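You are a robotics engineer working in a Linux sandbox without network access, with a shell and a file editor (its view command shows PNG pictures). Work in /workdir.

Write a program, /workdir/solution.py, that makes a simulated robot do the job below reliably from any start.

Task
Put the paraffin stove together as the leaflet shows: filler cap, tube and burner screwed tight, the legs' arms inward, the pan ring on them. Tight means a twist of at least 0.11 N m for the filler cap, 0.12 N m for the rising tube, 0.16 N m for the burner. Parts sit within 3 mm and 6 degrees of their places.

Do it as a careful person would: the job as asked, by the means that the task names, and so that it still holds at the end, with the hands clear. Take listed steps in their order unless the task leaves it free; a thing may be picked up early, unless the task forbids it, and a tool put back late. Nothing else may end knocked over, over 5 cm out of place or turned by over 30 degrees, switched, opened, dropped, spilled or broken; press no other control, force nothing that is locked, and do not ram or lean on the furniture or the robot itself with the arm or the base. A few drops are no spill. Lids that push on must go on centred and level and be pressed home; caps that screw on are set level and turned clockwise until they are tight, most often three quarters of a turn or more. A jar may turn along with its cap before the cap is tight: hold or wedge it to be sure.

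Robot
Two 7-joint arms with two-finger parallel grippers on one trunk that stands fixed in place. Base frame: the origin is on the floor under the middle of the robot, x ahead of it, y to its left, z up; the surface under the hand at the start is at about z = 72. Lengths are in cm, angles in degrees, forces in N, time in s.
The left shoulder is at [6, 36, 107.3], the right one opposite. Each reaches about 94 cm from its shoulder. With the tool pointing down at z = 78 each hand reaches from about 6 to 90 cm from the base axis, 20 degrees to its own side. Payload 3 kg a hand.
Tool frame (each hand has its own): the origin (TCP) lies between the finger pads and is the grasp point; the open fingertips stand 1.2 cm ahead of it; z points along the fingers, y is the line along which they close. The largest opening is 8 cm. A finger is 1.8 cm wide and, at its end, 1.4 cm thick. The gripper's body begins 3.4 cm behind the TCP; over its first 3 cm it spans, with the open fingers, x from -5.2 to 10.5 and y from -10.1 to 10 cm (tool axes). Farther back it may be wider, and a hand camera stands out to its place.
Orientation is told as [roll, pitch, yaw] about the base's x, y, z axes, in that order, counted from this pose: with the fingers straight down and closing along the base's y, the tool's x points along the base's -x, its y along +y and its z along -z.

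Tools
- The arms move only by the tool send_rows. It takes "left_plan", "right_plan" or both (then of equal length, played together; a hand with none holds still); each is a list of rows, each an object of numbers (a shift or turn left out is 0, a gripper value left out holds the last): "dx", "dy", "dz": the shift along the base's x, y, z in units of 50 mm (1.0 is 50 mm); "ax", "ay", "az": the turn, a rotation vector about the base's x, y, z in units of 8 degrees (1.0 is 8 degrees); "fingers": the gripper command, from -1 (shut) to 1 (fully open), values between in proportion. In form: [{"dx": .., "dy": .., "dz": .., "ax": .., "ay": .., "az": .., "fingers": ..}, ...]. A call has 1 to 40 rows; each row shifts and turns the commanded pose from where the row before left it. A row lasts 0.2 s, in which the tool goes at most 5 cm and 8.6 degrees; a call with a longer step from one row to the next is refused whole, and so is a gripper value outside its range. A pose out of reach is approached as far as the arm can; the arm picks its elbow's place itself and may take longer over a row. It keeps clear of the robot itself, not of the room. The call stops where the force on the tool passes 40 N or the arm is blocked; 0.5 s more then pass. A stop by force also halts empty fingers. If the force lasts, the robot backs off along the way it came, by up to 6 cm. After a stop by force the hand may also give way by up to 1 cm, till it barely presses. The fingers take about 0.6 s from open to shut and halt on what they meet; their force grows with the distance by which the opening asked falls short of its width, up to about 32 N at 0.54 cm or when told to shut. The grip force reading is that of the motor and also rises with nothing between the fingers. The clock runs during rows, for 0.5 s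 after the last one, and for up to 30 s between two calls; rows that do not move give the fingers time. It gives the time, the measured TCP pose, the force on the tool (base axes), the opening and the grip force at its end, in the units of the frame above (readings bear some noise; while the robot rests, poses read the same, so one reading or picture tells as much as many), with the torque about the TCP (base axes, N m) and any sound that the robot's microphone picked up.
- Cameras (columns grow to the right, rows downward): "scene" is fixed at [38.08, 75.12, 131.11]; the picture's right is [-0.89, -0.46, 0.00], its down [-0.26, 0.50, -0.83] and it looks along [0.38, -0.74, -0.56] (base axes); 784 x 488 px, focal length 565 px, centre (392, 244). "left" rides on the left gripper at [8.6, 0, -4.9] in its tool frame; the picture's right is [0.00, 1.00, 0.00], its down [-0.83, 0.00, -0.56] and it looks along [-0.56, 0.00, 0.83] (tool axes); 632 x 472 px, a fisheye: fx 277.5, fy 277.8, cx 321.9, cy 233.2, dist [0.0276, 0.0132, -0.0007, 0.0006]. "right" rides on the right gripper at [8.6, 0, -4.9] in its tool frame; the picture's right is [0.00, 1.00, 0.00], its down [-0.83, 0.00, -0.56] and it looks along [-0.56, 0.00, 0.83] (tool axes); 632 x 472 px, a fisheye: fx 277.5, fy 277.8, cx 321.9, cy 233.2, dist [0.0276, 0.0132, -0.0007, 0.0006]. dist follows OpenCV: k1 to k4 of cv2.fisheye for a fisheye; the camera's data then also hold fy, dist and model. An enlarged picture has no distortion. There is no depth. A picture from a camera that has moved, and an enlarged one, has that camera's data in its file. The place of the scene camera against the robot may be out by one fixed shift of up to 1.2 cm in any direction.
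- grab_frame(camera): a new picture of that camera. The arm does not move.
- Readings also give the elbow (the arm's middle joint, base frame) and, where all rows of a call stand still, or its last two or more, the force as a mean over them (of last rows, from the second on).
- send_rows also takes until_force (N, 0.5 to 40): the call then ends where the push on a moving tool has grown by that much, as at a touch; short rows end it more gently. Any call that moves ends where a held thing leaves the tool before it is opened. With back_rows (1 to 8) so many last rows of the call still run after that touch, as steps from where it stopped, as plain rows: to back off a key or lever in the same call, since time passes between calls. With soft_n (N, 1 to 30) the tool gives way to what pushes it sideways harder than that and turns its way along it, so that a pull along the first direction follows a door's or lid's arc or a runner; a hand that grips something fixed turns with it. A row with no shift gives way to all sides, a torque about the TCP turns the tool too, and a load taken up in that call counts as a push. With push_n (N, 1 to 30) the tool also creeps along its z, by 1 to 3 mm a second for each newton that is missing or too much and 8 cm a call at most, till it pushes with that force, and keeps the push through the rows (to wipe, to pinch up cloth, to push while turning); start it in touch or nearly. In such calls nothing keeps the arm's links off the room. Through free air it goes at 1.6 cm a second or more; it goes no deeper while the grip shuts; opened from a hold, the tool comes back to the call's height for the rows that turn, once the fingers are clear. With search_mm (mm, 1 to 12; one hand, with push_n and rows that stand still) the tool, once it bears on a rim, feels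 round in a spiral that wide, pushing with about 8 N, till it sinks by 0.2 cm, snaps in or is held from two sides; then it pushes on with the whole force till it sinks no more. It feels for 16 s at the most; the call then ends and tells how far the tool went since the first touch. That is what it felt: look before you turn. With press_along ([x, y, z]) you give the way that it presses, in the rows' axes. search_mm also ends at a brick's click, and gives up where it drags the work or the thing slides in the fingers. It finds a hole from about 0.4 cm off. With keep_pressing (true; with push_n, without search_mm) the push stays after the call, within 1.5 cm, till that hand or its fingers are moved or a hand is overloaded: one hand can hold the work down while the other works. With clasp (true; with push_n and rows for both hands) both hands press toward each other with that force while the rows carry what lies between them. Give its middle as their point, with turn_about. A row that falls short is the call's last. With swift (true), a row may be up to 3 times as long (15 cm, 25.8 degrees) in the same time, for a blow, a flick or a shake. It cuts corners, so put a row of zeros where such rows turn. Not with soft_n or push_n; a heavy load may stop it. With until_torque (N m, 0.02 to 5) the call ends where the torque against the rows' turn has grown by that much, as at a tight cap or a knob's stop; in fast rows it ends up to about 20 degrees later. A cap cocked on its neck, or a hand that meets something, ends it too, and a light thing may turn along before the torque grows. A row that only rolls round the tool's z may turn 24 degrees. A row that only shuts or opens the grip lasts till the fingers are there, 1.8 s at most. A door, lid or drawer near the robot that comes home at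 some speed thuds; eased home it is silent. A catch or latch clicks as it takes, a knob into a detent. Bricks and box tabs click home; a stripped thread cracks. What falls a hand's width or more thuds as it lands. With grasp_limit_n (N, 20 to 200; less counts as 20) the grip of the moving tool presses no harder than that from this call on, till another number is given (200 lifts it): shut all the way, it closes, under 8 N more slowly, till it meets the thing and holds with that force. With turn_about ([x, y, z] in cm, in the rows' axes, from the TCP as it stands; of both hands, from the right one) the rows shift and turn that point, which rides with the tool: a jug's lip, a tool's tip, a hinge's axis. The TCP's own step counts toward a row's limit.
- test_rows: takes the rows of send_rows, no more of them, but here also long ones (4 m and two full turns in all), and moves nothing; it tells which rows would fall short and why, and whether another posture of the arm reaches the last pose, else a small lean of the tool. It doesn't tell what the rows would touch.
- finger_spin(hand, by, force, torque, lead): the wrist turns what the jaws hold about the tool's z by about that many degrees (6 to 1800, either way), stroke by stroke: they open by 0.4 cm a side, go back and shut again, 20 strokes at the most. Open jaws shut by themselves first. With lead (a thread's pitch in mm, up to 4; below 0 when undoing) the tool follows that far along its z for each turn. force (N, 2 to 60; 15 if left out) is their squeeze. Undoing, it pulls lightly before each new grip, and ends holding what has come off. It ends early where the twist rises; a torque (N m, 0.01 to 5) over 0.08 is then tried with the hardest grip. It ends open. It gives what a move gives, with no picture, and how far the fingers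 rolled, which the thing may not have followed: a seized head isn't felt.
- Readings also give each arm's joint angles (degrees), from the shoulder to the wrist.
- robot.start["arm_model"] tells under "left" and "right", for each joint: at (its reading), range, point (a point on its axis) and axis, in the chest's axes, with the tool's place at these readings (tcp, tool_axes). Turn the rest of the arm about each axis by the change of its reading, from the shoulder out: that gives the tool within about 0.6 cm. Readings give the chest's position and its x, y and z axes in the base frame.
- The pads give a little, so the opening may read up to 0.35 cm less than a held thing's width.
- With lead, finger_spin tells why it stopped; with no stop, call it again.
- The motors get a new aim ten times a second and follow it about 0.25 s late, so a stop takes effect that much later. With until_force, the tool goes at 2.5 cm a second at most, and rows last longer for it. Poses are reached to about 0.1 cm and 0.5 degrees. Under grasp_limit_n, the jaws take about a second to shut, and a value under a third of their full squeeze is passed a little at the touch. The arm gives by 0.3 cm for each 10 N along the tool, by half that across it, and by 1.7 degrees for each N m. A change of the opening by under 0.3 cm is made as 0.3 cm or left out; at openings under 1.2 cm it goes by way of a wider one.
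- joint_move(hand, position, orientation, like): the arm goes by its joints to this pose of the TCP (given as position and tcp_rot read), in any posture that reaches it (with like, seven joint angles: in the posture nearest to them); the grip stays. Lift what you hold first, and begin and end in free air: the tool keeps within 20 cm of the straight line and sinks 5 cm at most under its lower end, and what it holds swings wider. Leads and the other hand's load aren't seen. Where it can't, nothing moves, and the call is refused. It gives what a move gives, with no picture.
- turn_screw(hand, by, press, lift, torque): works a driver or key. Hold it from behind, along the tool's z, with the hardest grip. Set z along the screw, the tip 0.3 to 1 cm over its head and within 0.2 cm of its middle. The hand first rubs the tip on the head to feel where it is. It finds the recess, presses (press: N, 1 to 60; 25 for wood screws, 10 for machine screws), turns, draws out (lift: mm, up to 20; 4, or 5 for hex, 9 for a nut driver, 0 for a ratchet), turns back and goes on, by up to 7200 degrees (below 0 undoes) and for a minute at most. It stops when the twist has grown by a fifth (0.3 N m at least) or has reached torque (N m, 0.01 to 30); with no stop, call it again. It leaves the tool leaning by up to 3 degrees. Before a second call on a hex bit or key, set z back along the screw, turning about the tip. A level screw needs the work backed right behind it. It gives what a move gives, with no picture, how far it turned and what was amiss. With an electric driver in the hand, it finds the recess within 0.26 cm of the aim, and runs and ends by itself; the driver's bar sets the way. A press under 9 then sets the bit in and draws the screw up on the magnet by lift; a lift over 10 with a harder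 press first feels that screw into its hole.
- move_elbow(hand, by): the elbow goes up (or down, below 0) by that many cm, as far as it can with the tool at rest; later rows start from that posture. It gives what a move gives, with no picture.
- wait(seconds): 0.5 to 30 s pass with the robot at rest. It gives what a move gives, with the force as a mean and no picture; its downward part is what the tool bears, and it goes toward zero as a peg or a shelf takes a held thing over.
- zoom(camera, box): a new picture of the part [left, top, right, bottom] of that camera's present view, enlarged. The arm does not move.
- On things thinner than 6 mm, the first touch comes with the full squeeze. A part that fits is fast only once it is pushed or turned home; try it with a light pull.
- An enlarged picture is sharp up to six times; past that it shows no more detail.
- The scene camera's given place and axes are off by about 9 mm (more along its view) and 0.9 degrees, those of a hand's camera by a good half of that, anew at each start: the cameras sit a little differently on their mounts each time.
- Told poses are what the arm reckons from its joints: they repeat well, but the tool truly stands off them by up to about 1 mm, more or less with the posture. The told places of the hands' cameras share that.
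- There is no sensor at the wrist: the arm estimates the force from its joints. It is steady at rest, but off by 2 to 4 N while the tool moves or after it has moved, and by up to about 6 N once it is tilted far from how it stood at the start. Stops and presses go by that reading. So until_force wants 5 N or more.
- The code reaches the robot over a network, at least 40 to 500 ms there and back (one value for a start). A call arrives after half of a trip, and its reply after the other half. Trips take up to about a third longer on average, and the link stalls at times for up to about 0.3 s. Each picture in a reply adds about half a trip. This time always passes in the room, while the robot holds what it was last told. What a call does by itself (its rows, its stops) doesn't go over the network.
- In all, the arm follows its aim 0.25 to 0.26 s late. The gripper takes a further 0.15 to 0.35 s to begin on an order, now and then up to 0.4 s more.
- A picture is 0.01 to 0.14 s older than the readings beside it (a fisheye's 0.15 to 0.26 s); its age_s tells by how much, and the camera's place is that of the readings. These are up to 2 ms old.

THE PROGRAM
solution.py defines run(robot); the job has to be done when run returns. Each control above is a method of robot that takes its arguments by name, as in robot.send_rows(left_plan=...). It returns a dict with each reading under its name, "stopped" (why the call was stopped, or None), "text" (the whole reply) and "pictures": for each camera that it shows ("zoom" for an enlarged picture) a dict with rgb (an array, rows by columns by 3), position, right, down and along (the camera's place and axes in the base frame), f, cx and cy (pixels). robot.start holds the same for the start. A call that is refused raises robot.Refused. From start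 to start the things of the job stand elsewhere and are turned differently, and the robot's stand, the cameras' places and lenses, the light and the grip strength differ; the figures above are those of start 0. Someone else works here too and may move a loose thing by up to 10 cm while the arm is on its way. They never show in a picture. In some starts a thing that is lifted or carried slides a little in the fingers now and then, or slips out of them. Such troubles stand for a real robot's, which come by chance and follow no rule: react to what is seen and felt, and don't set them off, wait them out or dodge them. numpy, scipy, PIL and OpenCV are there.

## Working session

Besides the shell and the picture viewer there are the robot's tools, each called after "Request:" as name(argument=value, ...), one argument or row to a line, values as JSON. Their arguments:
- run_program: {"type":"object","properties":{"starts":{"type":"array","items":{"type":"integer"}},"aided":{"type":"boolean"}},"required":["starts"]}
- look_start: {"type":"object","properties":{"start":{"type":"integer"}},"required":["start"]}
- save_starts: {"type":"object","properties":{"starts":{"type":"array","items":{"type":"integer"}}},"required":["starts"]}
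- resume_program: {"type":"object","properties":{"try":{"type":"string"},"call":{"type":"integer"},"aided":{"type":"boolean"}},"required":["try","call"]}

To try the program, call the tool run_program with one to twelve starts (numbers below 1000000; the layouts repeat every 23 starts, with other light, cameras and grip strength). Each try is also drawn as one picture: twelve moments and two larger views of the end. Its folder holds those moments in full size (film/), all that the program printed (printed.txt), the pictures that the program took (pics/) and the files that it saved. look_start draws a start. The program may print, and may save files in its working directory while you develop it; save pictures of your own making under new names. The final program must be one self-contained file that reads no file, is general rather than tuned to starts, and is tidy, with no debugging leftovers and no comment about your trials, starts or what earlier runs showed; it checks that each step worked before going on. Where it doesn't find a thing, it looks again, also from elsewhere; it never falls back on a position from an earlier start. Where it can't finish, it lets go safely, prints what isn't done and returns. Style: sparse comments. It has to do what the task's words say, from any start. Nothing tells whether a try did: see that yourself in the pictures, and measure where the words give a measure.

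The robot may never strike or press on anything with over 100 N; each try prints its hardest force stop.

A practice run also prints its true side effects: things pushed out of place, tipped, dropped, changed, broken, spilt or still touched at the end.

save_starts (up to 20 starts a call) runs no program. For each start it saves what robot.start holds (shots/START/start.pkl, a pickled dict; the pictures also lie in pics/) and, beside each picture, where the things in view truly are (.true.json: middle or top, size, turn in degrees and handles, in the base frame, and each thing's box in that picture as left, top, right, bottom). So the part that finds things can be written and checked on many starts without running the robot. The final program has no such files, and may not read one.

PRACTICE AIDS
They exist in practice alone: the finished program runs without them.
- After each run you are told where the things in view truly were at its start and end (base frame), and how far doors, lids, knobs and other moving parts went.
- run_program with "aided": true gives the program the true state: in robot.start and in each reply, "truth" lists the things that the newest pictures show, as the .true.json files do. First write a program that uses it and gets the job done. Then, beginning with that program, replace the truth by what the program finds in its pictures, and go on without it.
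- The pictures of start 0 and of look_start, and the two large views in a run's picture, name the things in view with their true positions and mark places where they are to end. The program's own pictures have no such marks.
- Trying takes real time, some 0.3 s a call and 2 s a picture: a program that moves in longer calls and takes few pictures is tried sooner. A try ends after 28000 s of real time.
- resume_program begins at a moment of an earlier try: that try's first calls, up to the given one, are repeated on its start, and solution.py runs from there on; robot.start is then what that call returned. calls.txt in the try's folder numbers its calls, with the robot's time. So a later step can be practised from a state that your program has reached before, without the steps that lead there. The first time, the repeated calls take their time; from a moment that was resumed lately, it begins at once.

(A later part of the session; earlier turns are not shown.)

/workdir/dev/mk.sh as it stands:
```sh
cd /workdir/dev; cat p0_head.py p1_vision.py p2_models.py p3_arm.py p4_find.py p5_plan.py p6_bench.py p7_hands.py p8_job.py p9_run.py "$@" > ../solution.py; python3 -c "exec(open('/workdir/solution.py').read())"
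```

```bash
cd /workdir/dev; sed -n 1,182p p8_job.py; cat e29.py; cat e11.py e18.py dbg.py | head -150; diff old/v58/p8_job.py p8_job.py
```

```text
# ---------------------------------------------------------------- the job

PITCH = {"filler cap": 0.15, "rising tube": 0.125, "burner": 0.125}
PRESS = {"filler cap": 9, "rising tube": 10, "burner": 13}
GRIP_HEIGHT = {"filler cap": 1.45, "rising tube": 2.55, "burner": 3.0}
STROKE = 240
FOOTPRINT = ([((0, 0, 0), 6.2)] + [(S[:3, 3], 1.0) for S in SOCKETS]
             + [(apply(flat(0, 0, 0, 30), (r, 0, 0)), 1.1) for r in (7, 8.6)])


class Job(Hands):
    def __init__(self, robot):
        super().__init__(robot)
        self.tight, self.fetched, self.hemmed_in = set(), set(), set()
        self.work_place, self.bad_places, self.searches = None, [], 0

    def undone(self):
        return [name for name in ORDER if name not in (self.tight if name in SCREWED else self.mounted)]

    def due(self):
        """The part to fit next; of the legs, the nearest that stands."""
        name, legs = self.undone()[0], [leg for leg in LEGS if leg in self.loose]
        return min(legs, key=lambda leg: self.loose[leg][0, 3] - 50 * self.loose[leg][2, 2]) if name in LEGS else name

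    def awkward(self, name):
        """Whether a loose part leaves the arms little choice of how to take it."""
        T = self.loose.get(name)
        return T is not None and (T[2, 2] < 0.5 or min(strain(side, T[:3, 3]) for side in SHOULDERS) > 4
                                  or norm((T - self.loose["tank"])[:2, 3]) < 9 + extent(name) * (name not in LEGS))

    # the tank's place

    def work_places(self):
        """Poses for the tank with their costs and the small things in the way, the best first."""
        tank, todo = self.loose["tank"], self.undone()
        x, y, turn = (a.ravel() for a in np.meshgrid(np.arange(58, 84.0), np.arange(-16, 34.0), (0, -20, 20, -45, 45)))
        moves = np.vstack([np.zeros(3), np.column_stack([x - tank[0, 3], y - tank[1, 3], turn])])

        def at(point, share=1.0):
            offset = complex(*point[:2]) * np.exp(1j * np.radians(heading(tank[:3, 0]) + share * moves[:, 2]))
            return tank[:2, 3] + share * moves[:, :2] + np.column_stack([offset.real, offset.imag])

        cost = norm(moves[:, :2], axis=1) / 15 + abs(moves[:, 2]) / 90 + moves.any(1)
        nearest_leg = min((self.loose[leg][:3, 3] for leg in LEGS if leg in self.loose), key=norm, default=None)
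        sockets = iter(inv(tank) @ S for S in self.seats(LEGS[0]))
        tall = [apply(self.loose[leg], MESHES[leg].cloud) for leg in LEGS if leg in self.loose]
        tall = cKDTree(np.concatenate(tall + [np.zeros((1, 3))])[:, :2])
        unfit = np.zeros(len(moves), bool)
        for name in todo:
            seat = at(next(sockets)[:3, 3] if name in LEGS else SEATS[name])
            source = nearest_leg if name in LEGS else self.poses()[name][:3, 3]
            at_seat = np.array([strain(side, seat) for side in SHOULDERS])
            at_source = np.array([[strain(side, source)] for side in SHOULDERS])
            if name in SCREWED:
                cost += (np.minimum(at_seat, 6) ** 2 / 12 + at_source ** 2 / 100).min(0)
                unfit |= (at_seat.min(0) > 4.5) | (tall.query(seat)[0] < SPIN_RADIUS)
            else:
                cost += (at_seat ** 2 / 70 + at_source ** 2 / 50).min(0)
        cost += 20 * unfit + 50 * (self.margin()[cells(at((0, 0)))] < 9.5) * moves.any(1)
        for T in self.bad_places:
            cost += 10 * (norm(at((0, 0)) - T[:2, 3], axis=1) < 4)
        blocked = {}
        for name, T in self.loose.items():
            if name != "tank":
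                cloud = apply(T, MESHES[name].cloud)
                tree = cKDTree(cloud[cloud[:, 2] < TABLE + 9][::2, :2])
                gaps = [np.min([tree.query(at(c, share), distance_upper_bound=10)[0] - r for c, r in FOOTPRINT], 0)
                        for share in np.linspace(0, 1, 9)]
                blocked[name] = moves.any(1) & ((np.min(gaps, 0) < min(0.7, gaps[0][0] - 0.1)) | (gaps[-1] < 1.5))
                stays = name in (*LEGS, "holder", *self.hemmed_in)
                cost += blocked[name] * (50 if stays else 0.4 if T[2, 2] < 0.5 else 1.6)
        rated, hindrance = [], self.hindrance()
        while cost.min() < 50 and len(rated) < 200 and sum(c < cost.min() for c, *_ in rated) < 10:
            k = cost.argmin()
            goal = nudged(tank, np.r_[moves[k, :2], 0, 0, 0, moves[k, 2]])
            rated.append((cost[k] + hindrance(goal), goal, [name for name in blocked if blocked[name][k]]))
            cost[norm((moves - moves[k]) * (1, 1, 0.1), axis=1) < 2.5] = np.inf
        return sorted(rated, key=first)[:10]

    def hindrance(self):
        """A function that rates how much the stove, at some pose, keeps the arms from the awkward parts."""
        stove, awkward = [MESHES["tank"].cloud] + [apply(T, MESHES[name].cloud) for name, T in self.mounted.items()], []
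        for name in ORDER:
            if self.awkward(name):
                T, due = self.loose[name], name == self.due()
                picks = plans(name, T, [T], self.room(name, "tank", *self.mounted))[:60]
                awkward.append((40 if due else 2, np.concatenate(stove)[::2], picks[::1 if due else 4]))
            if name not in self.mounted and name not in LEGS:
                stove.append(apply(pose(SEATS[name]), MESHES[name].cloud))

        def rate(goal):
            rooms = ((weight, Room(apply(goal, cloud)), picks) for weight, cloud, picks in awkward)
            return sum(weight for weight, room, picks in rooms if all(
                room.cost(p.side, p.start @ p.grip, hand_boxes(p.width + 2.4, BACK_OFF)) == np.inf for p in picks))

        return rate

    def place_tank(self):
        """Takes one step toward having the tank where the hands can work on it."""
        tank = self.loose["tank"]
        for _, goal, in_the_way in self.work_places():
            if norm(goal - tank) < 0.01:
                self.work_place = goal[:3, 3]
                return
            slide = [nudged(tank, share * np.r_[goal[:3, 3] - tank[:3, 3], rotvec(goal[:3, :3] @ tank[:3, :3].T)])
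                     for share in np.linspace(0, 1, 7)]
            room = self.room("tank", *self.mounted, *in_the_way)
            riders = [apply(T, MESHES[name].cloud) for name, T in self.mounted.items()]
            for plan in plans("tank", tank, [goal], room, STEEP + LEANING + SLANTED[:2], riders)[:6]:
                arm, boxes = self.arms[plan.side], hand_boxes(plan.width + 0.6)
                if (all(room.cost(plan.side, T @ plan.grip, boxes) < np.inf for T in slide)
                        and self.reaches(arm, *(T @ plan.grip for T in slide[::3]))):
                    if not in_the_way:
                        return self.drag_tank(plan)
                    lane = np.concatenate([apply(T, MESHES["tank"].cloud[::5]) for T in slide])
                    if not self.shift(in_the_way[0], lane):
                        self.hemmed_in.add(in_the_way[0])
                    return None
        self.work_place = tank[:3, 3]

    def drag_tank(self, plan):
        if self.take("tank", plan):
            arm = self.held.arm
            try:
                arm.go(shifted(plan.goal, EZ * 0.05) @ inv(self.held.H), step=0.8, turn=3, until_force=18)
            finally:
                self.loose["tank"] = flat(*self.held.T[:2, 3], TABLE, heading(self.held.T[:3, 0]))
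                self.release(arm)
            self.scan(plan.goal[:2, 3], arm=arm)
            if "tank" in self.loose and norm((self.loose["tank"] - plan.goal)[:3, 3]) < 1:
                self.work_place = plan.goal[:3, 3]

    # screwing

    def spinner(self, name):
        """An arm that can turn a part through a whole stroke at its seat."""
        room, boxes = self.room(name), hand_boxes(BITES[name][1] + 0.8)
        point = self.seats(name)[0][:3, 3] + EZ * (GRIP_HEIGHT[name] + 0.1)
        for side in sorted(self.arms, key=lambda side: wrist(side, point, -EZ)[0]):
            stroke = [with_roll(side, point, -EZ, ROLL_RANGE[side][1] - 20 - a) for a in range(0, STROKE + 31, 10)]
            if all(room.cost(side, T, boxes) < np.inf for T in stroke):
                return self.arms[side]
        return None

    def gauge(self, arm, name):
        """Sees how a part stands on its stud; returns how far it has yet to go down, or None if that can't be seen."""
        tank = self.loose["tank"]
        found, score = fit(MESHES["tank"], tank, [arm.look(self.seats(name)[0][:3, 3] - EZ, 5.5)],
                           (0.3, 0.3, 0.06, 0, 0, 0.7), self.blockers(arm, "tank"), 0.45)
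        if score < 0.45:
            self.withdraw(arm)
            self.forget("tank")
            raise Trouble("the tank isn't where it was")
        self.loose["tank"] = found
        T, seat = self.poses()[name], self.seats(name)[0]
        view, blockers = arm.look(apply(T, middle(name)), extent(name) + 0.8), self.blockers(arm, name)
        guesses = [shifted(T, EZ * up) @ flat(0, 0, 0, turn) for up in (-0.2, -0.08, 0.05) for turn in (0, 15)]
        T, score = best_fit(MESHES[name], guesses, [view], (0.02, 0.02, 0.2, 0, 0, 8), blockers)
        if score < 0.5:
            return None
        self.mounted[name] = flat(*SEATS[name][:2], T[2, 3] - found[2, 3], heading((inv(found) @ T)[:3, 0]))
        return T[2, 3] - seat[2, 3]

    def twist(self, arm, name, turn, press):
        """Turns the gripped part clockwise under a push; returns how far the tank went along."""
        rows = int(np.ceil(abs(turn) / (5 if abs(turn) <= 30 else 15)))
        poses = [nudged(arm.aim, np.r_[0, 0, 0, 0, 0, -turn * k / rows]) for k in range(rows + 1)]
        stopped = arm.follow(poses[:1] + poses, push_n=press)
        arm.aim = pose((*poses[-1][:2, 3], arm.T[2, 3]), poses[-1][:3, :3]) if not stopped else arm.T
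        tank, part, view = self.loose["tank"], self.poses()[name], arm.frame()
        blockers = [arm.blockers(), MESHES[name].faces_at(part)]
        guesses = [turned(tank, part[:3, 3], -EZ * a) for a in np.linspace(0, turn, int(abs(turn) / 6) + 1)]
        found = best_fit(MESHES["tank"], guesses, [view], (0.15, 0.15, 0.06, 0, 0, 3), blockers)[0]
        along = wrap(heading(tank[:3, 0]) - heading(found[:3, 0]))
        if abs(along) > 1 or norm((found - tank)[:2, 3]) > 0.15:
            self.loose["tank"] = found
        self.mounted[name] = self.mounted[name] @ flat(0, 0, 0, along - turn)
        if stopped:
            raise Trouble(stopped)
        return along

    def screw(self, arm, name):
# practice only: twist log, then mean twist of further turns at the deciding push
_init3=Job.__init__
def init3(b,robot):
    _init3(b,robot)
    und=b.undone; b.undone=lambda: [n for n in und() if n in SMALL[:4]]
    sc=b.screw; tw=b.twist; L=[]
    def twist(arm,name,turn,press):
        a=tw(arm,name,turn,press); L.append((a,press,arm.reading('ft_torque')[2]))
        if abs(a)>1.5: builtins.print(f" a{a:.0f}{'!' if press>PRESS[name] else ''}",end='')
        return a
    b.twist=twist
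    def more(arm,name,presses):
        opening=BITES[name][1]+0.8; out=[]
        def grip_pose(above=0.0):
            T=b.poses()[name]
            G=with_roll(arm.side,T[:3,3]+EZ*(GRIP_HEIGHT[name]+above),-EZ,ROLL_RANGE[arm.side][1]-90)
            return nudged(G,np.r_[0,0,0,0,0,wrap(heading(T[:3,0])-heading(G[:3,0]),30)])
        b.travel(arm,grip_pose(4),opening); b.gauge(arm,name)
        for p in presses:
            arm.go(grip_pose(),step=.5); b.gauge(arm,name); arm.go(grip_pose()); arm.settle(grip_pose()); arm.grip(0,grasp_limit_n=200)
            for k in range(2): Job.twist(b,arm,name,10,p); out.append(arm.reading('ft_torque')[2])
            arm.go(shifted(arm.aim,EZ*0.03*max(arm.reading('force')[2]-2,0))); arm.grip(opening)
        arm.frame(); b.withdraw(arm); return np.array(out)
    def screw(arm,name):
        L.clear(); arm.frame(); builtins.print(f"\n  {name} set {rel(name)}",end='')
        sc(arm,name); builtins.print(f" done {rel(name)}",end='')
        free=np.mean([t for a,p,t in L[:-4] if abs(a)<1]); hard=[t for a,p,t in L if a>3]
        m=np.r_[hard,more(arm,name,(L[-1][1],)*4)]-free
        builtins.print(f" twist {m.mean():.2f}+-{m.std()/len(m)**.5:.2f} at {L[-1][1]:.0f}N then {rel(name).split()[-1]}",end='')
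    b.screw=screw
Job.__init__=init3

import traceback
_init=Job.__init__
def init(b,robot):
    _init(b,robot); setup(b); trace(b); RD['verbose']=0; RD['b']=b
    if robot.start['time_s']>0: restore(b,robot.start); b.calibrate=lambda: None
    step=b.step
    def st(): checkpoint(b); return step()
    b.step=st
Job.__init__=init
def attempt(action,*a):
    try: action(*a)
    except Exception as t:
        print(f" TROUBLE[{RD['r']['time_s']:.0f}]",str(t).split(': ',1)[-1].replace('the ','')[:36],end=';')
        if not isinstance(t,Trouble): traceback.print_exc(-3)
        RD['bad']=RD.get('bad',0)+1
        if FITS: snap(f"trouble{RD['bad']}")
        if RD['bad']>RD.get('patience',9): RD['b'].searches=99
        return False
    return True
_run=run
def run(robot):
    _run(robot); b=RD['b']
    if 'truth' in RD['r'] and 'tank' in b.loose:
        a=b.arms['left']; b.travel(a,view_pose(b.loose['tank'][:3,3]+EZ*10,36,55,0),8,TABLE+24); v=a.look(b.loose['tank'][:3,3]+EZ*9,12); save('zfinal',v)
        th=RD['r']['truth']; t=truth(RD['r'],'stove tank')
        if t:
            T=tank_truth(t[0]); out=[]
            for x in th:
                n={v:k for k,v in NM.items()}.get(x['name'],x['name']); p=apply(inv(T),x['centre'])
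                if n in LEGS:
                    S=min(SOCKETS,key=lambda S:norm(S[:2,3]-p[:2])); e=apply(inv(S),p)-(-1.45,0,8); norm(e)<3 and out.append('leg(%d,%d,%d)'%tuple(np.rint(e*10))+f"t{x['tilt']}")
                elif n in SEATS:
                    e=p-SEATS[n]-middle(n)
                    if (norm(e)>0.17 or x['tilt']>0 or n=='pan ring') and (norm(e)<3 or n in b.mounted): out.append(n[:3]+'(%d,%d,%d)'%tuple(np.rint(e*10))+f"t{x['tilt']}")
            print('TRUE',' '.join(out))
        b.park(a)

# practice only: terse trace
import builtins,re
def print(*a,**k):
    s=' '.join(map(str,a))
    if re.fullmatch(r'\.| -?\d+| a-?\d+.*|x-?\d+|r-?\d+| S\d+w?| g\?',s): return
    builtins.print(*a,**k)
import pickle
from PIL import Image
np.set_printoptions(precision=3,suppress=True,linewidth=170)
def save(name,view,arm=None,items=(),blockers=(),mesh=None):
    d=dict(view.picture); d['T']=view.T
    if arm is not None: d['tool']=arm.T; d['opening']=arm.opening
    d['items']=[(n,T) for n,T in items]; d['blockers']=[np.float32(x) for x in blockers]
    pickle.dump(d,open(name+'.pkl','wb'))
    im=view.rgb.copy()
    for n,T in items:
        p=Probe(mesh or MESHES[n],T,view,3,blockers)
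        if len(p.P):
            st,pl=p.peaks(); q=(st*np.exp(-.5*(pl/1.5)**2)).max(1)
            for uv,s in zip(p.uv,q): cv2.circle(im,tuple(np.rint(uv*16).astype(int)),14,(0,255,0) if s>.4 else (255,0,0),-1,cv2.LINE_AA,4)
    Image.fromarray(im).save(name+'.png')
def show(a,tag=''):
    L=a.readings; h=a.side
    print(tag,'t',L['time_s'],'p',L[h+'_position'],'rot',L[h+'_tcp_rot'],'F',L[h+'_force'],'T',L[h+'_ft_torque'],'open',L[h+'_opening'],'gf',L[h+'_grasp_force'],'q7',L[h+'_joint angles'][6])
def extra(reply):
    return [l for l in reply['text'].split('\n') if not l.startswith(('left_','right_','chest','time_s'))]
def truth(readings,name): return [t for t in readings['truth'] if t['name']==name]
def tank_truth(t):
    T=flat(t['centre'][0],t['centre'][1],72,t['yaw']); return T@pose((-.64,-.85,0))
def down(p,yaw=0): return pose(p,rot(EZ*yaw)@DOWN)
import time
NM={'inner cap':'inner burner cap','outer cap':'outer burner cap','tank':'stove tank','holder':'leg holder',**dict.fromkeys(LEGS,'stove leg')}
RD={}
def true_of(name,T):
    off={'tank':(.64,.85,4),**dict.fromkeys(LEGS,(-1.45,0,8))}.get(name,middle(name))
    p=apply(T,off); c=[t for t in RD['r'].get('truth',[]) if t['name']==NM.get(name,name)]
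    if not c: return None
    t=min(c,key=lambda t:norm(t['centre']-p)); return t,p-t['centre']
def err(name,T):
    r=true_of(name,T)
    if r is None: return ''
    t,e=r; s='e(%d,%d,%d)'%tuple(np.rint(e*10))
    if name in LEGS or name=='tank': s+='y%.0f'%wrap(heading(T[:3,0])-t['yaw'])
    return s
def report(b):
    print('; '.join(f"{n.split()[0]} {err(n,T)}" for n,T in b.poses().items()))
_fit=fit; FITS=[]
def fit(mesh,T,views,spread,blockers=(),search=0.0):
    r=_fit(mesh,T,views,spread,blockers,search); FITS.append((mesh,views,blockers,r)); del FITS[:-200]; return r
def snap(tag,k=-1):
    mesh,views,bl,(T,s)=FITS[k]; n=([n for n,m in MESHES.items() if m.V is mesh.V]+['tank'])[0]
    for i,v in enumerate(views): save(f"{tag}{'_%d'%i if i else ''}",v,None,[(n,T)],bl,mesh)
def setup(b):
    RD['r']=b.arms['left'].readings
    class D(dict):
        def __setitem__(s,n,T):
            ks=[k for k,f in enumerate(FITS) if f[3][0] is T]
            if ks and RD.get('verbose',1):
                print(f"  {n} {FITS[ks[-1]][3][1]:.2f} {err(n,T)}",end=''); RD['n']=RD.get('n',0)+1; snap(f"s{RD['n']:03d}_{n.split()[0]}",ks[-1])
            dict.__setitem__(s,n,T)
    b.loose=D(b.loose)

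import glob,os
def rel(name):
    t={t['name']:t for t in RD['r'].get('truth',[])}
    if 'stove tank' not in t or NM.get(name,name) not in t: return ''
    a,b=t['stove tank'],t[NM.get(name,name)]
    return f"[y{a['yaw']:.0f} foot{b['foot_top_z'][0]} t{b['tilt']} r{wrap(b['yaw']-a['yaw']):.0f}]"
def checkpoint(b):
    d={k:(dict(v) if isinstance(v,dict) else v) for k,v in b.__dict__.items() if not callable(v) and k not in('arms','held','recent')}
    d['held']=b.held and dict(b.held.__dict__,arm=b.held.arm.side)
    d['arms']={s:(a.mount,a.aim) for s,a in b.arms.items()}
    d['where']=RD['r']['left_position']+RD['r']['right_position']
    pickle.dump(d,open(f"ck_{RD['r']['time_s']:.1f}.pkl",'wb'))
def restore(b,start):
    c=[(abs(float(f.split('ck_')[1][:-4])-start['time_s']),-os.path.getmtime(f),f) for f in glob.glob('/workdir/runs/*/ck_*.pkl')]
    for _,_,f in sorted(c)[:30]:
        d=pickle.load(open(f,'rb'))
        if norm(np.array(d['where'])-np.array(list(start['left_position'])+list(start['right_position'])))<.3: break
    else: raise SystemExit('no checkpoint')
    for s,(m,aim) in d.pop('arms').items(): b.arms[s].mount,b.arms[s].aim=m,aim
    h=d.pop('held'); d.pop('where')
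    for k,v in d.items():
        if k=='loose': dict.update(b.loose,v)
        else: setattr(b,k,v)
    if h: b.held=Held.__new__(Held); b.held.__dict__.update(h,arm=b.arms[h['arm']])
def trace(b):
    def hook(n,after):
        f=getattr(b,n)
        def g(*a,**k):
            RD['f0']=len(FITS) and FITS[-1]; RD['H']=b.held and b.held.H.copy()
            r=f(*a,**k); after(r,*a,**k); return r
        setattr(b,n,g)
    def num(): RD['n']=RD.get('n',0)+1; return f"s{RD['n']:03d}"
    def P(s): print(s,end='')
    def took(r,name,p,*a):
        a=b.arms[p.side]; P(f"\n[{RD['r']['time_s']:.0f}] {name[:6]} {p.side[0]} c{p.cost:.0f} {angle((p.start@p.grip)[:3,2],-EZ):.0f}/{angle((p.goal@p.grip)[:3,2],-EZ):.0f}>{p.goal[0,3]:.0f},{p.goal[1,3]:.0f},{p.goal[2,3]:.0f}"+(f" L{max(f[3][1] for f in FITS[-5:] if f[1] is FITS[-1][1])*100:.0f}"+(f" F{a.squeeze:.0f}" if name=='filler cap' else f" w{a.opening*100:.0f}/{a.squeeze:.0f}" if name in LEGS else '') if r else ' False'))
    hook('take',took)
    def measured(r):
        h=b.held; k=[i for i,f in enumerate(FITS) if f[3][0] is h.H][-1]; d=inv(RD['H'])@h.H; p=apply(inv(RD['H']),(0,0,0))
        P(f" H{FITS[k][3][1]*100:.0f}"+(e if any(c in (e:=err(h.name,h.T)) for c in '23456789') else '')+(f" d{norm(apply(h.H,p)):.1f}/{norm(rotvec(d)):.0f}" if norm(apply(h.H,p))>.25 or norm(rotvec(d))>2.5 else '')); snap(num()+'_held',k)
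    hook('measure',measured)
    hook('lower',lambda r,*a,**k: abs(r)>.1 and P(f" gap{r:.2f}"))
    hook('sight',lambda r,*a: (P(f" S{FITS[-1][3][1]*100:.0f}{'w' if FITS[-1][0].focus[1]>5 else ''}"),snap(num()+'_sight')))
    def confirmed(r,arm,name,goal,base,sure):
        k=max(range(-5,0),key=lambda k:FITS[k][3][1] if FITS[k][1] is FITS[-1][1] else 0); T,q=FITS[k][3]; o=inv(goal)@T
        if r or sure<.7: P(f" C{q*100:.0f}"+(f" {norm(o[:2,3]):.2f},{o[2,3]:.2f},{angle(o[:3,2],EZ):.0f}" if norm(o[:3,3])>.17 or angle(o[:3,2],EZ)>3.5 else '')+('' if name in b.mounted else ' LOOSE')); snap(num()+'_put',k)
    hook('find_on',confirmed)
    hook('gauge',lambda r,arm,name: P(f" {r*100:.0f}" if r is not None and r<.12 else ' g?' if r is None else '.'))
    hook('twist',lambda r,arm,name,turn: (abs(r)>1.5 and P(f" a{r:.0f}"+(f"/{turn}" if turn!=24 else '')), abs(x:=apply(inv(arm.T),b.poses()[name][:3,3])[0])>.3 and P(f"x{x*10:.0f}"), abs(r)>1.5 and name=='filler cap' and P(rel(name).split(' ')[-1][:-1])))
    hook('rescue',lambda r,name: P(f" RESCUE {name} {r}"))
    hook('put_down_here',lambda r: 0)
164c164
<     def twist(self, arm, name, turn):
---
>     def twist(self, arm, name, turn, press):
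168c168
<         stopped = arm.follow(poses[:1] + poses, push_n=PRESS[name])
---
>         stopped = arm.follow(poses[:1] + poses, push_n=press)
205c205
<             resistance = min(resistance, 5)
---
>             resistance, press = min(resistance, 5), PRESS[name]
208c208
<                 along = min(self.twist(arm, name, turn), 7)
---
>                 along = self.twist(arm, name, turn, press)
210c210,213
<                 resistance = max(along, resistance + along - 1.5, 0)
---
>                 resistance = max(max(resistance - 1.5, 0) + min(along, 7), 0)
>                 # Where the tank slides before the fingers do, a harder push gives more twist.
>                 if along > 16 and press == PRESS[name]:
>                     resistance, press = min(resistance, 10), 1.7 * press
```

Request:
run_program(
  starts=[233,234,235,316],
  aided=true,
)

```text
start 233: the program ran to its end; ended at 296 s after 239 calls; force stops 0; side effects: none; picture: runs/082_start233/film.png
truly, at the start (base frame, cm): stove tank middle [77.0, 6.7, 76.0], turned -91.0 degrees; stove leg middle [73.2, -5.1, 80.8], turned -92.0 degrees; stove leg middle [78.7, -5.3, 80.8], turned -92.0 degrees; stove leg middle [84.2, -5.5, 80.8], turned -92.0 degrees; pan ring middle [71.6, -27.0, 72.4], turned 130.0 degrees; spirit cup middle [61.6, 34.9, 72.6], turned -88.0 degrees; inner burner cap middle [86.6, 37.2, 72.6], turned 173.0 degrees; outer burner cap middle [68.9, 20.9, 72.9], turned 125.0 degrees; filler cap middle [61.7, 11.1, 72.7], turned 12.0 degrees; rising tube middle [81.9, 30.5, 73.1], turned 49.0 degrees; burner middle [64.5, 2.5, 74.0], turned 158.0 degrees; leg holder middle [79.0, -6.8, 73.8], turned -92.0 degrees
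truly, at the end (base frame, cm): stove tank middle [74.9, 9.4, 76.0], turned -91.0 degrees; stove leg middle [73.2, -5.1, 80.8], turned -92.0 degrees; stove leg middle [78.7, -5.3, 80.8], turned -92.0 degrees; stove leg middle [84.2, -5.5, 80.8], turned -92.0 degrees; pan ring middle [71.6, -27.0, 72.4], turned 130.0 degrees; spirit cup middle [61.6, 34.9, 72.6], turned -88.0 degrees; inner burner cap middle [86.6, 37.2, 72.6], turned 173.0 degrees; outer burner cap middle [68.9, 20.9, 72.9], turned 125.0 degrees; filler cap middle [69.8, 10.1, 80.0], turned -154.0 degrees; rising tube middle [81.9, 30.5, 73.1], turned 49.0 degrees; burner middle [64.5, 2.5, 74.0], turned 158.0 degrees; sheave middle [61.5, -61.5, 72.8], turned -90.0 degrees
n.py", line 2195, in twist
    a=tw(arm,name,turn,press); L.append((a,press,arm.reading('ft_torque')[2]))
  File "solution.py", line 2105, in g
    r=f(*a,**k); after(r,*a,**k); return r
                 ~~~~~^^^^^^^^^^
TypeError: trace.<locals>.<lambda>() takes 4 positional arguments but 5 were given

  filler cap set [y-91 foot79.4 t0 r-136] TROUBLE[224] trace.<locals>.<lambda>() takes 4 po;Traceback (most recent call last):
  File "solution.py", line 1898, in screw
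    along = self.twist(arm, name, turn, press)
  File "solution.py", line 2195, in twist
    a=tw(arm,name,turn,press); L.append((a,press,arm.reading('ft_torque')[2]))
  File "solution.py", line 2105, in g
    r=f(*a,**k); after(r,*a,**k); return r
                 ~~~~~^^^^^^^^^^
TypeError: trace.<locals>.<lambda>() takes 4 positional arguments but 5 were given

  filler cap set [y-91 foot79.4 t0 r104] TROUBLE[244] trace.<locals>.<lambda>() takes 4 po;Traceback (most recent call last):
  File "solution.py", line 1898, in screw
    along = self.twist(arm, name, turn, press)
  File "solution.py", line 2195, in twist
    a=tw(arm,name,turn,press); L.append((a,press,arm.reading('ft_torque')[2]))
  File "solution.py", line 2105, in g
    r=f(*a,**k); after(r,*a,**k); return r
                 ~~~~~^^^^^^^^^^
TypeError: trace.<locals>.<lambda>() takes 4 positional arguments but 5 were given

  filler cap set [y-91 foot79.3 t0 r-17] TROUBLE[264] trace.<locals>.<lambda>() takes 4 po;Traceback (most recent call last):
  File "solution.py", line 1898, in screw
    along = self.twist(arm, name, turn, press)
  File "solution.py", line 2195, in twist
    a=tw(arm,name,turn,press); L.append((a,press,arm.reading('ft_torque')[2]))
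  File "solution.py", line 2105, in g
    r=f(*a,**k); after(r,*a,**k); return r
                 ~~~~~^^^^^^^^^^
TypeError: trace.<locals>.<lambda>() takes 4 positional arguments but 5 were given

  filler cap set [y-91 foot79.3 t0 r-40] TROUBLE[278] trace.<locals>.<lambda>() takes 4 po;Traceback (most recent call last):
  File "solution.py", line 1898, in screw
    along = self.twist(arm, name, turn, press)
  File "solution.py", line 2195, in twist
    a=tw(arm,name,turn,press); L.append((a,press,arm.reading('ft_torque')[2]))
  File "solution.py", line 2105, in g
    r=f(*a,**k); after(r,*a,**k); return r
                 ~~~~~^^^^^^^^^^
TypeError: trace.<locals>.<lambda>() takes 4 positional arguments but 5 were given
Not done: filler cap, rising tube, spirit cup, burner
TRUE

start 234: the program ran to its end; ended at 325 s after 253 calls; force stops 0; side effects: none; picture: runs/082_start234/film.png
truly, at the start (base frame, cm): stove tank middle [80.7, 6.8, 76.0], turned -88.0 degrees; stove leg middle [75.3, -6.1, 80.8], turned -83.0 degrees; stove leg middle [80.8, -5.4, 80.8], turned -83.0 degrees; stove leg middle [86.2, -4.8, 80.8], turned -83.0 degrees; pan ring middle [79.4, -20.3, 72.4], turned 94.0 degrees; spirit cup middle [87.0, 45.2, 72.6], turned 107.0 degrees; inner burner cap middle [79.9, 18.5, 72.6], turned 93.0 degrees; outer burner cap middle [74.6, 43.5, 72.9], turned 57.0 degrees; filler cap middle [68.6, 26.3, 72.7], turned -149.0 degrees; rising tube middle [74.0, 19.9, 73.1], turned -129.0 degrees; burner middle [78.8, 32.0, 74.0], turned 104.0 degrees; leg holder middle [81.2, -6.8, 73.8], turned -83.0 degrees
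truly, at the end (base frame, cm): stove tank middle [75.5, 8.2, 76.0], turned -88.0 degrees; stove leg middle [75.3, -6.1, 80.8], turned -83.0 degrees; stove leg middle [80.8, -5.4, 80.8], turned -83.0 degrees; stove leg middle [86.2, -4.8, 80.8], turned -83.0 degrees; pan ring middle [79.4, -20.3, 72.4], turned 94.0 degrees; spirit cup middle [87.0, 45.2, 72.6], turned 107.0 degrees; inner burner cap middle [79.9, 18.5, 72.6], turned 93.0 degrees; outer burner cap middle [74.6, 43.5, 72.9], turned 57.0 degrees; filler cap middle [70.3, 8.7, 79.9], turned -103.0 degrees; rising tube middle [74.0, 19.9, 73.1], turned -129.0 degrees; burner middle [78.8, 32.0, 74.0], turned 104.0 degrees; sheave middle [66.5, -56.5, 72.8], turned -90.0 degrees
tion.py", line 2195, in twist
    a=tw(arm,name,turn,press); L.append((a,press,arm.reading('ft_torque')[2]))
  File "solution.py", line 2105, in g
    r=f(*a,**k); after(r,*a,**k); return r
                 ~~~~~^^^^^^^^^^
TypeError: trace.<locals>.<lambda>() takes 4 positional arguments but 5 were given

  filler cap set [y-88 foot79.4 t0 r-89] TROUBLE[248] trace.<locals>.<lambda>() takes 4 po;Traceback (most recent call last):
  File "solution.py", line 1898, in screw
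    along = self.twist(arm, name, turn, press)
  File "solution.py", line 2195, in twist
    a=tw(arm,name,turn,press); L.append((a,press,arm.reading('ft_torque')[2]))
  File "solution.py", line 2105, in g
    r=f(*a,**k); after(r,*a,**k); return r
                 ~~~~~^^^^^^^^^^
TypeError: trace.<locals>.<lambda>() takes 4 positional arguments but 5 were given

  filler cap set [y-88 foot79.3 t0 r150] TROUBLE[269] trace.<locals>.<lambda>() takes 4 po;Traceback (most recent call last):
  File "solution.py", line 1898, in screw
    along = self.twist(arm, name, turn, press)
  File "solution.py", line 2195, in twist
    a=tw(arm,name,turn,press); L.append((a,press,arm.reading('ft_torque')[2]))
  File "solution.py", line 2105, in g
    r=f(*a,**k); after(r,*a,**k); return r
                 ~~~~~^^^^^^^^^^
TypeError: trace.<locals>.<lambda>() takes 4 positional arguments but 5 were given

  filler cap set [y-88 foot79.3 t0 r127] TROUBLE[287] trace.<locals>.<lambda>() takes 4 po;Traceback (most recent call last):
  File "solution.py", line 1898, in screw
    along = self.twist(arm, name, turn, press)
  File "solution.py", line 2195, in twist
    a=tw(arm,name,turn,press); L.append((a,press,arm.reading('ft_torque')[2]))
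  File "solution.py", line 2105, in g
    r=f(*a,**k); after(r,*a,**k); return r
                 ~~~~~^^^^^^^^^^
TypeError: trace.<locals>.<lambda>() takes 4 positional arguments but 5 were given

  filler cap set [y-88 foot79.3 t0 r6] TROUBLE[307] trace.<locals>.<lambda>() takes 4 po;Traceback (most recent call last):
  File "solution.py", line 1898, in screw
    along = self.twist(arm, name, turn, press)
  File "solution.py", line 2195, in twist
    a=tw(arm,name,turn,press); L.append((a,press,arm.reading('ft_torque')[2]))
  File "solution.py", line 2105, in g
    r=f(*a,**k); after(r,*a,**k); return r
                 ~~~~~^^^^^^^^^^
TypeError: trace.<locals>.<lambda>() takes 4 positional arguments but 5 were given
Not done: filler cap, rising tube, spirit cup, burner
TRUE

start 235: the program ran to its end; ended at 435 s after 270 calls; force stops 0; side effects: none; picture: runs/082_start235/film.png
truly, at the start (base frame, cm): stove tank middle [80.6, 9.8, 76.0], turned 14.0 degrees; stove leg middle [70.4, -3.3, 80.8], turned -120.0 degrees; stove leg middle [75.2, -6.0, 80.8], turned -120.0 degrees; stove leg middle [79.9, -8.8, 80.8], turned -120.0 degrees; pan ring middle [78.9, -24.2, 72.4], turned 47.0 degrees; spirit cup middle [87.3, 45.1, 72.6], turned 43.0 degrees; inner burner cap middle [85.8, 26.6, 72.6], turned -109.0 degrees; outer burner cap middle [80.3, 23.3, 72.9], turned 107.0 degrees; filler cap middle [81.2, 32.5, 72.7], turned -110.0 degrees; rising tube middle [65.4, 16.4, 73.1], turned 75.0 degrees; burner middle [75.6, 49.2, 74.0], turned -2.0 degrees; leg holder middle [74.6, -7.4, 73.8], turned -120.0 degrees
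truly, at the end (base frame, cm): stove tank middle [69.5, 16.9, 76.0], turned 14.0 degrees; stove leg middle [70.4, -3.3, 80.8], turned -120.0 degrees; stove leg middle [75.2, -6.0, 80.8], turned -120.0 degrees; stove leg middle [79.9, -8.8, 80.8], turned -120.0 degrees; pan ring middle [78.9, -24.2, 72.4], turned 47.0 degrees; spirit cup middle [87.3, 45.1, 72.6], turned 43.0 degrees; inner burner cap middle [85.8, 26.6, 72.6], turned -109.0 degrees; outer burner cap middle [80.3, 23.3, 72.9], turned 107.0 degrees; filler cap middle [70.1, 11.7, 80.0], turned 35.0 degrees; rising tube middle [64.1, 27.7, 73.1], turned -90.0 degrees; burner middle [75.6, 49.2, 74.0], turned -2.0 degrees; sheave middle [66.5, -56.5, 72.8], turned -90.0 degrees
solution.py", line 2195, in twist
    a=tw(arm,name,turn,press); L.append((a,press,arm.reading('ft_torque')[2]))
  File "solution.py", line 2105, in g
    r=f(*a,**k); after(r,*a,**k); return r
                 ~~~~~^^^^^^^^^^
TypeError: trace.<locals>.<lambda>() takes 4 positional arguments but 5 were given

  filler cap set [y14 foot79.4 t0 r-151] TROUBLE[351] trace.<locals>.<lambda>() takes 4 po;Traceback (most recent call last):
  File "solution.py", line 1898, in screw
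    along = self.twist(arm, name, turn, press)
  File "solution.py", line 2195, in twist
    a=tw(arm,name,turn,press); L.append((a,press,arm.reading('ft_torque')[2]))
  File "solution.py", line 2105, in g
    r=f(*a,**k); after(r,*a,**k); return r
                 ~~~~~^^^^^^^^^^
TypeError: trace.<locals>.<lambda>() takes 4 positional arguments but 5 were given

  filler cap set [y14 foot79.3 t0 r88] TROUBLE[374] trace.<locals>.<lambda>() takes 4 po;Traceback (most recent call last):
  File "solution.py", line 1898, in screw
    along = self.twist(arm, name, turn, press)
  File "solution.py", line 2195, in twist
    a=tw(arm,name,turn,press); L.append((a,press,arm.reading('ft_torque')[2]))
  File "solution.py", line 2105, in g
    r=f(*a,**k); after(r,*a,**k); return r
                 ~~~~~^^^^^^^^^^
TypeError: trace.<locals>.<lambda>() takes 4 positional arguments but 5 were given

  filler cap set [y14 foot79.3 t0 r65] TROUBLE[396] trace.<locals>.<lambda>() takes 4 po;Traceback (most recent call last):
  File "solution.py", line 1898, in screw
    along = self.twist(arm, name, turn, press)
  File "solution.py", line 2195, in twist
    a=tw(arm,name,turn,press); L.append((a,press,arm.reading('ft_torque')[2]))
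  File "solution.py", line 2105, in g
    r=f(*a,**k); after(r,*a,**k); return r
                 ~~~~~^^^^^^^^^^
TypeError: trace.<locals>.<lambda>() takes 4 positional arguments but 5 were given

  filler cap set [y14 foot79.3 t0 r43] TROUBLE[416] trace.<locals>.<lambda>() takes 4 po;Traceback (most recent call last):
  File "solution.py", line 1898, in screw
    along = self.twist(arm, name, turn, press)
  File "solution.py", line 2195, in twist
    a=tw(arm,name,turn,press); L.append((a,press,arm.reading('ft_torque')[2]))
  File "solution.py", line 2105, in g
    r=f(*a,**k); after(r,*a,**k); return r
                 ~~~~~^^^^^^^^^^
TypeError: trace.<locals>.<lambda>() takes 4 positional arguments but 5 were given
Not done: filler cap, rising tube, spirit cup, burner
TRUE

start 316: the program ran to its end; ended at 329 s after 252 calls; force stops 0; side effects: none; picture: runs/082_start316/film.png
truly, at the start (base frame, cm): stove tank middle [70.3, -2.1, 76.0], turned 2.0 degrees; stove leg middle [78.7, -14.8, 80.8], turned -94.0 degrees; stove leg middle [84.2, -15.3, 80.8], turned -94.0 degrees; stove leg middle [89.6, -15.7, 80.8], turned -94.0 degrees; pan ring middle [69.0, -34.4, 72.4], turned -113.0 degrees; spirit cup middle [87.0, 41.5, 72.6], turned 72.0 degrees; inner burner cap middle [76.4, 21.6, 72.6], turned 120.0 degrees; outer burner cap middle [81.7, 14.9, 72.9], turned -125.0 degrees; filler cap middle [82.0, 22.8, 72.7], turned -171.0 degrees; rising tube middle [72.5, 14.4, 73.1], turned 135.0 degrees; burner middle [63.2, 15.1, 74.0], turned 41.0 degrees; sheave middle [61.5, -66.5, 72.8], turned -90.0 degrees; sheave middle [61.5, -76.5, 72.8], turned -90.0 degrees
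truly, at the end (base frame, cm): stove tank middle [67.9, 0.8, 76.0], turned 2.0 degrees; stove leg middle [78.7, -14.8, 80.8], turned -94.0 degrees; stove leg middle [84.2, -15.3, 80.8], turned -94.0 degrees; stove leg middle [89.6, -15.7, 80.8], turned -94.0 degrees; pan ring middle [69.0, -34.4, 72.4], turned -113.0 degrees; spirit cup middle [87.0, 41.5, 72.6], turned 72.0 degrees; inner burner cap middle [76.4, 21.6, 72.6], turned 120.0 degrees; outer burner cap middle [81.7, 14.9, 72.9], turned -125.0 degrees; filler cap middle [67.4, -4.3, 80.0], turned -33.0 degrees; rising tube middle [72.5, 14.4, 73.1], turned 135.0 degrees; burner middle [63.2, 15.1, 74.0], turned 41.0 degrees
le "solution.py", line 2195, in twist
    a=tw(arm,name,turn,press); L.append((a,press,arm.reading('ft_torque')[2]))
  File "solution.py", line 2105, in g
    r=f(*a,**k); after(r,*a,**k); return r
                 ~~~~~^^^^^^^^^^
TypeError: trace.<locals>.<lambda>() takes 4 positional arguments but 5 were given

  filler cap set [y2 foot79.4 t0 r158] TROUBLE[254] trace.<locals>.<lambda>() takes 4 po;Traceback (most recent call last):
  File "solution.py", line 1898, in screw
    along = self.twist(arm, name, turn, press)
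  File "solution.py", line 2195, in twist
    a=tw(arm,name,turn,press); L.append((a,press,arm.reading('ft_torque')[2]))
  File "solution.py", line 2105, in g
    r=f(*a,**k); after(r,*a,**k); return r
                 ~~~~~^^^^^^^^^^
TypeError: trace.<locals>.<lambda>() takes 4 positional arguments but 5 were given

  filler cap set [y2 foot79.3 t0 r37] TROUBLE[274] trace.<locals>.<lambda>() takes 4 po;Traceback (most recent call last):
  File "solution.py", line 1898, in screw
    along = self.twist(arm, name, turn, press)
  File "solution.py", line 2195, in twist
    a=tw(arm,name,turn,press); L.append((a,press,arm.reading('ft_torque')[2]))
  File "solution.py", line 2105, in g
    r=f(*a,**k); after(r,*a,**k); return r
                 ~~~~~^^^^^^^^^^
TypeError: trace.<locals>.<lambda>() takes 4 positional arguments but 5 were given

  filler cap set [y2 foot79.3 t0 r14] TROUBLE[291] trace.<locals>.<lambda>() takes 4 po;Traceback (most recent call last):
  File "solution.py", line 1898, in screw
    along = self.twist(arm, name, turn, press)
  File "solution.py", line 2195, in twist
    a=tw(arm,name,turn,press); L.append((a,press,arm.reading('ft_torque')[2]))
  File "solution.py", line 2105, in g
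    r=f(*a,**k); after(r,*a,**k); return r
                 ~~~~~^^^^^^^^^^
TypeError: trace.<locals>.<lambda>() takes 4 positional arguments but 5 were given

  filler cap set [y2 foot79.3 t0 r-10] TROUBLE[308] trace.<locals>.<lambda>() takes 4 po;Traceback (most recent call last):
  File "solution.py", line 1898, in screw
    along = self.twist(arm, name, turn, press)
  File "solution.py", line 2195, in twist
    a=tw(arm,name,turn,press); L.append((a,press,arm.reading('ft_torque')[2]))
  File "solution.py", line 2105, in g
    r=f(*a,**k); after(r,*a,**k); return r
                 ~~~~~^^^^^^^^^^
TypeError: trace.<locals>.<lambda>() takes 4 positional arguments but 5 were given
Not done: filler cap, rising tube, spirit cup, burner
TRUE
```

```bash
cd /workdir/dev; grep -n "hook('twist'" *.py | cut -c1-80; sed -i "s/hook('twist',lambda r,arm,name,turn:/hook('twist',lambda r,arm,name,turn,*press:/" dbg.py; grep -n "hook('twist'" dbg.py | cut -c1-90; sh mk.sh dbg.py e11.py e18.py e29.py; df -h /workdir | tail -1; free -g | head -2
```

```text
dbg.py:104:    hook('twist',lambda r,arm,name,turn: (abs(r)>1.5 and P(f" a{r:.0f
104:    hook('twist',lambda r,arm,name,turn,*press: (abs(r)>1.5 and P(f" a{r:.0f}"+(f"/{tu
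/dev/vda        252G   17G   66G  20% /
               total        used        free      shared  buff/cache   available
Mem:               3           0           3           0           0           3
```

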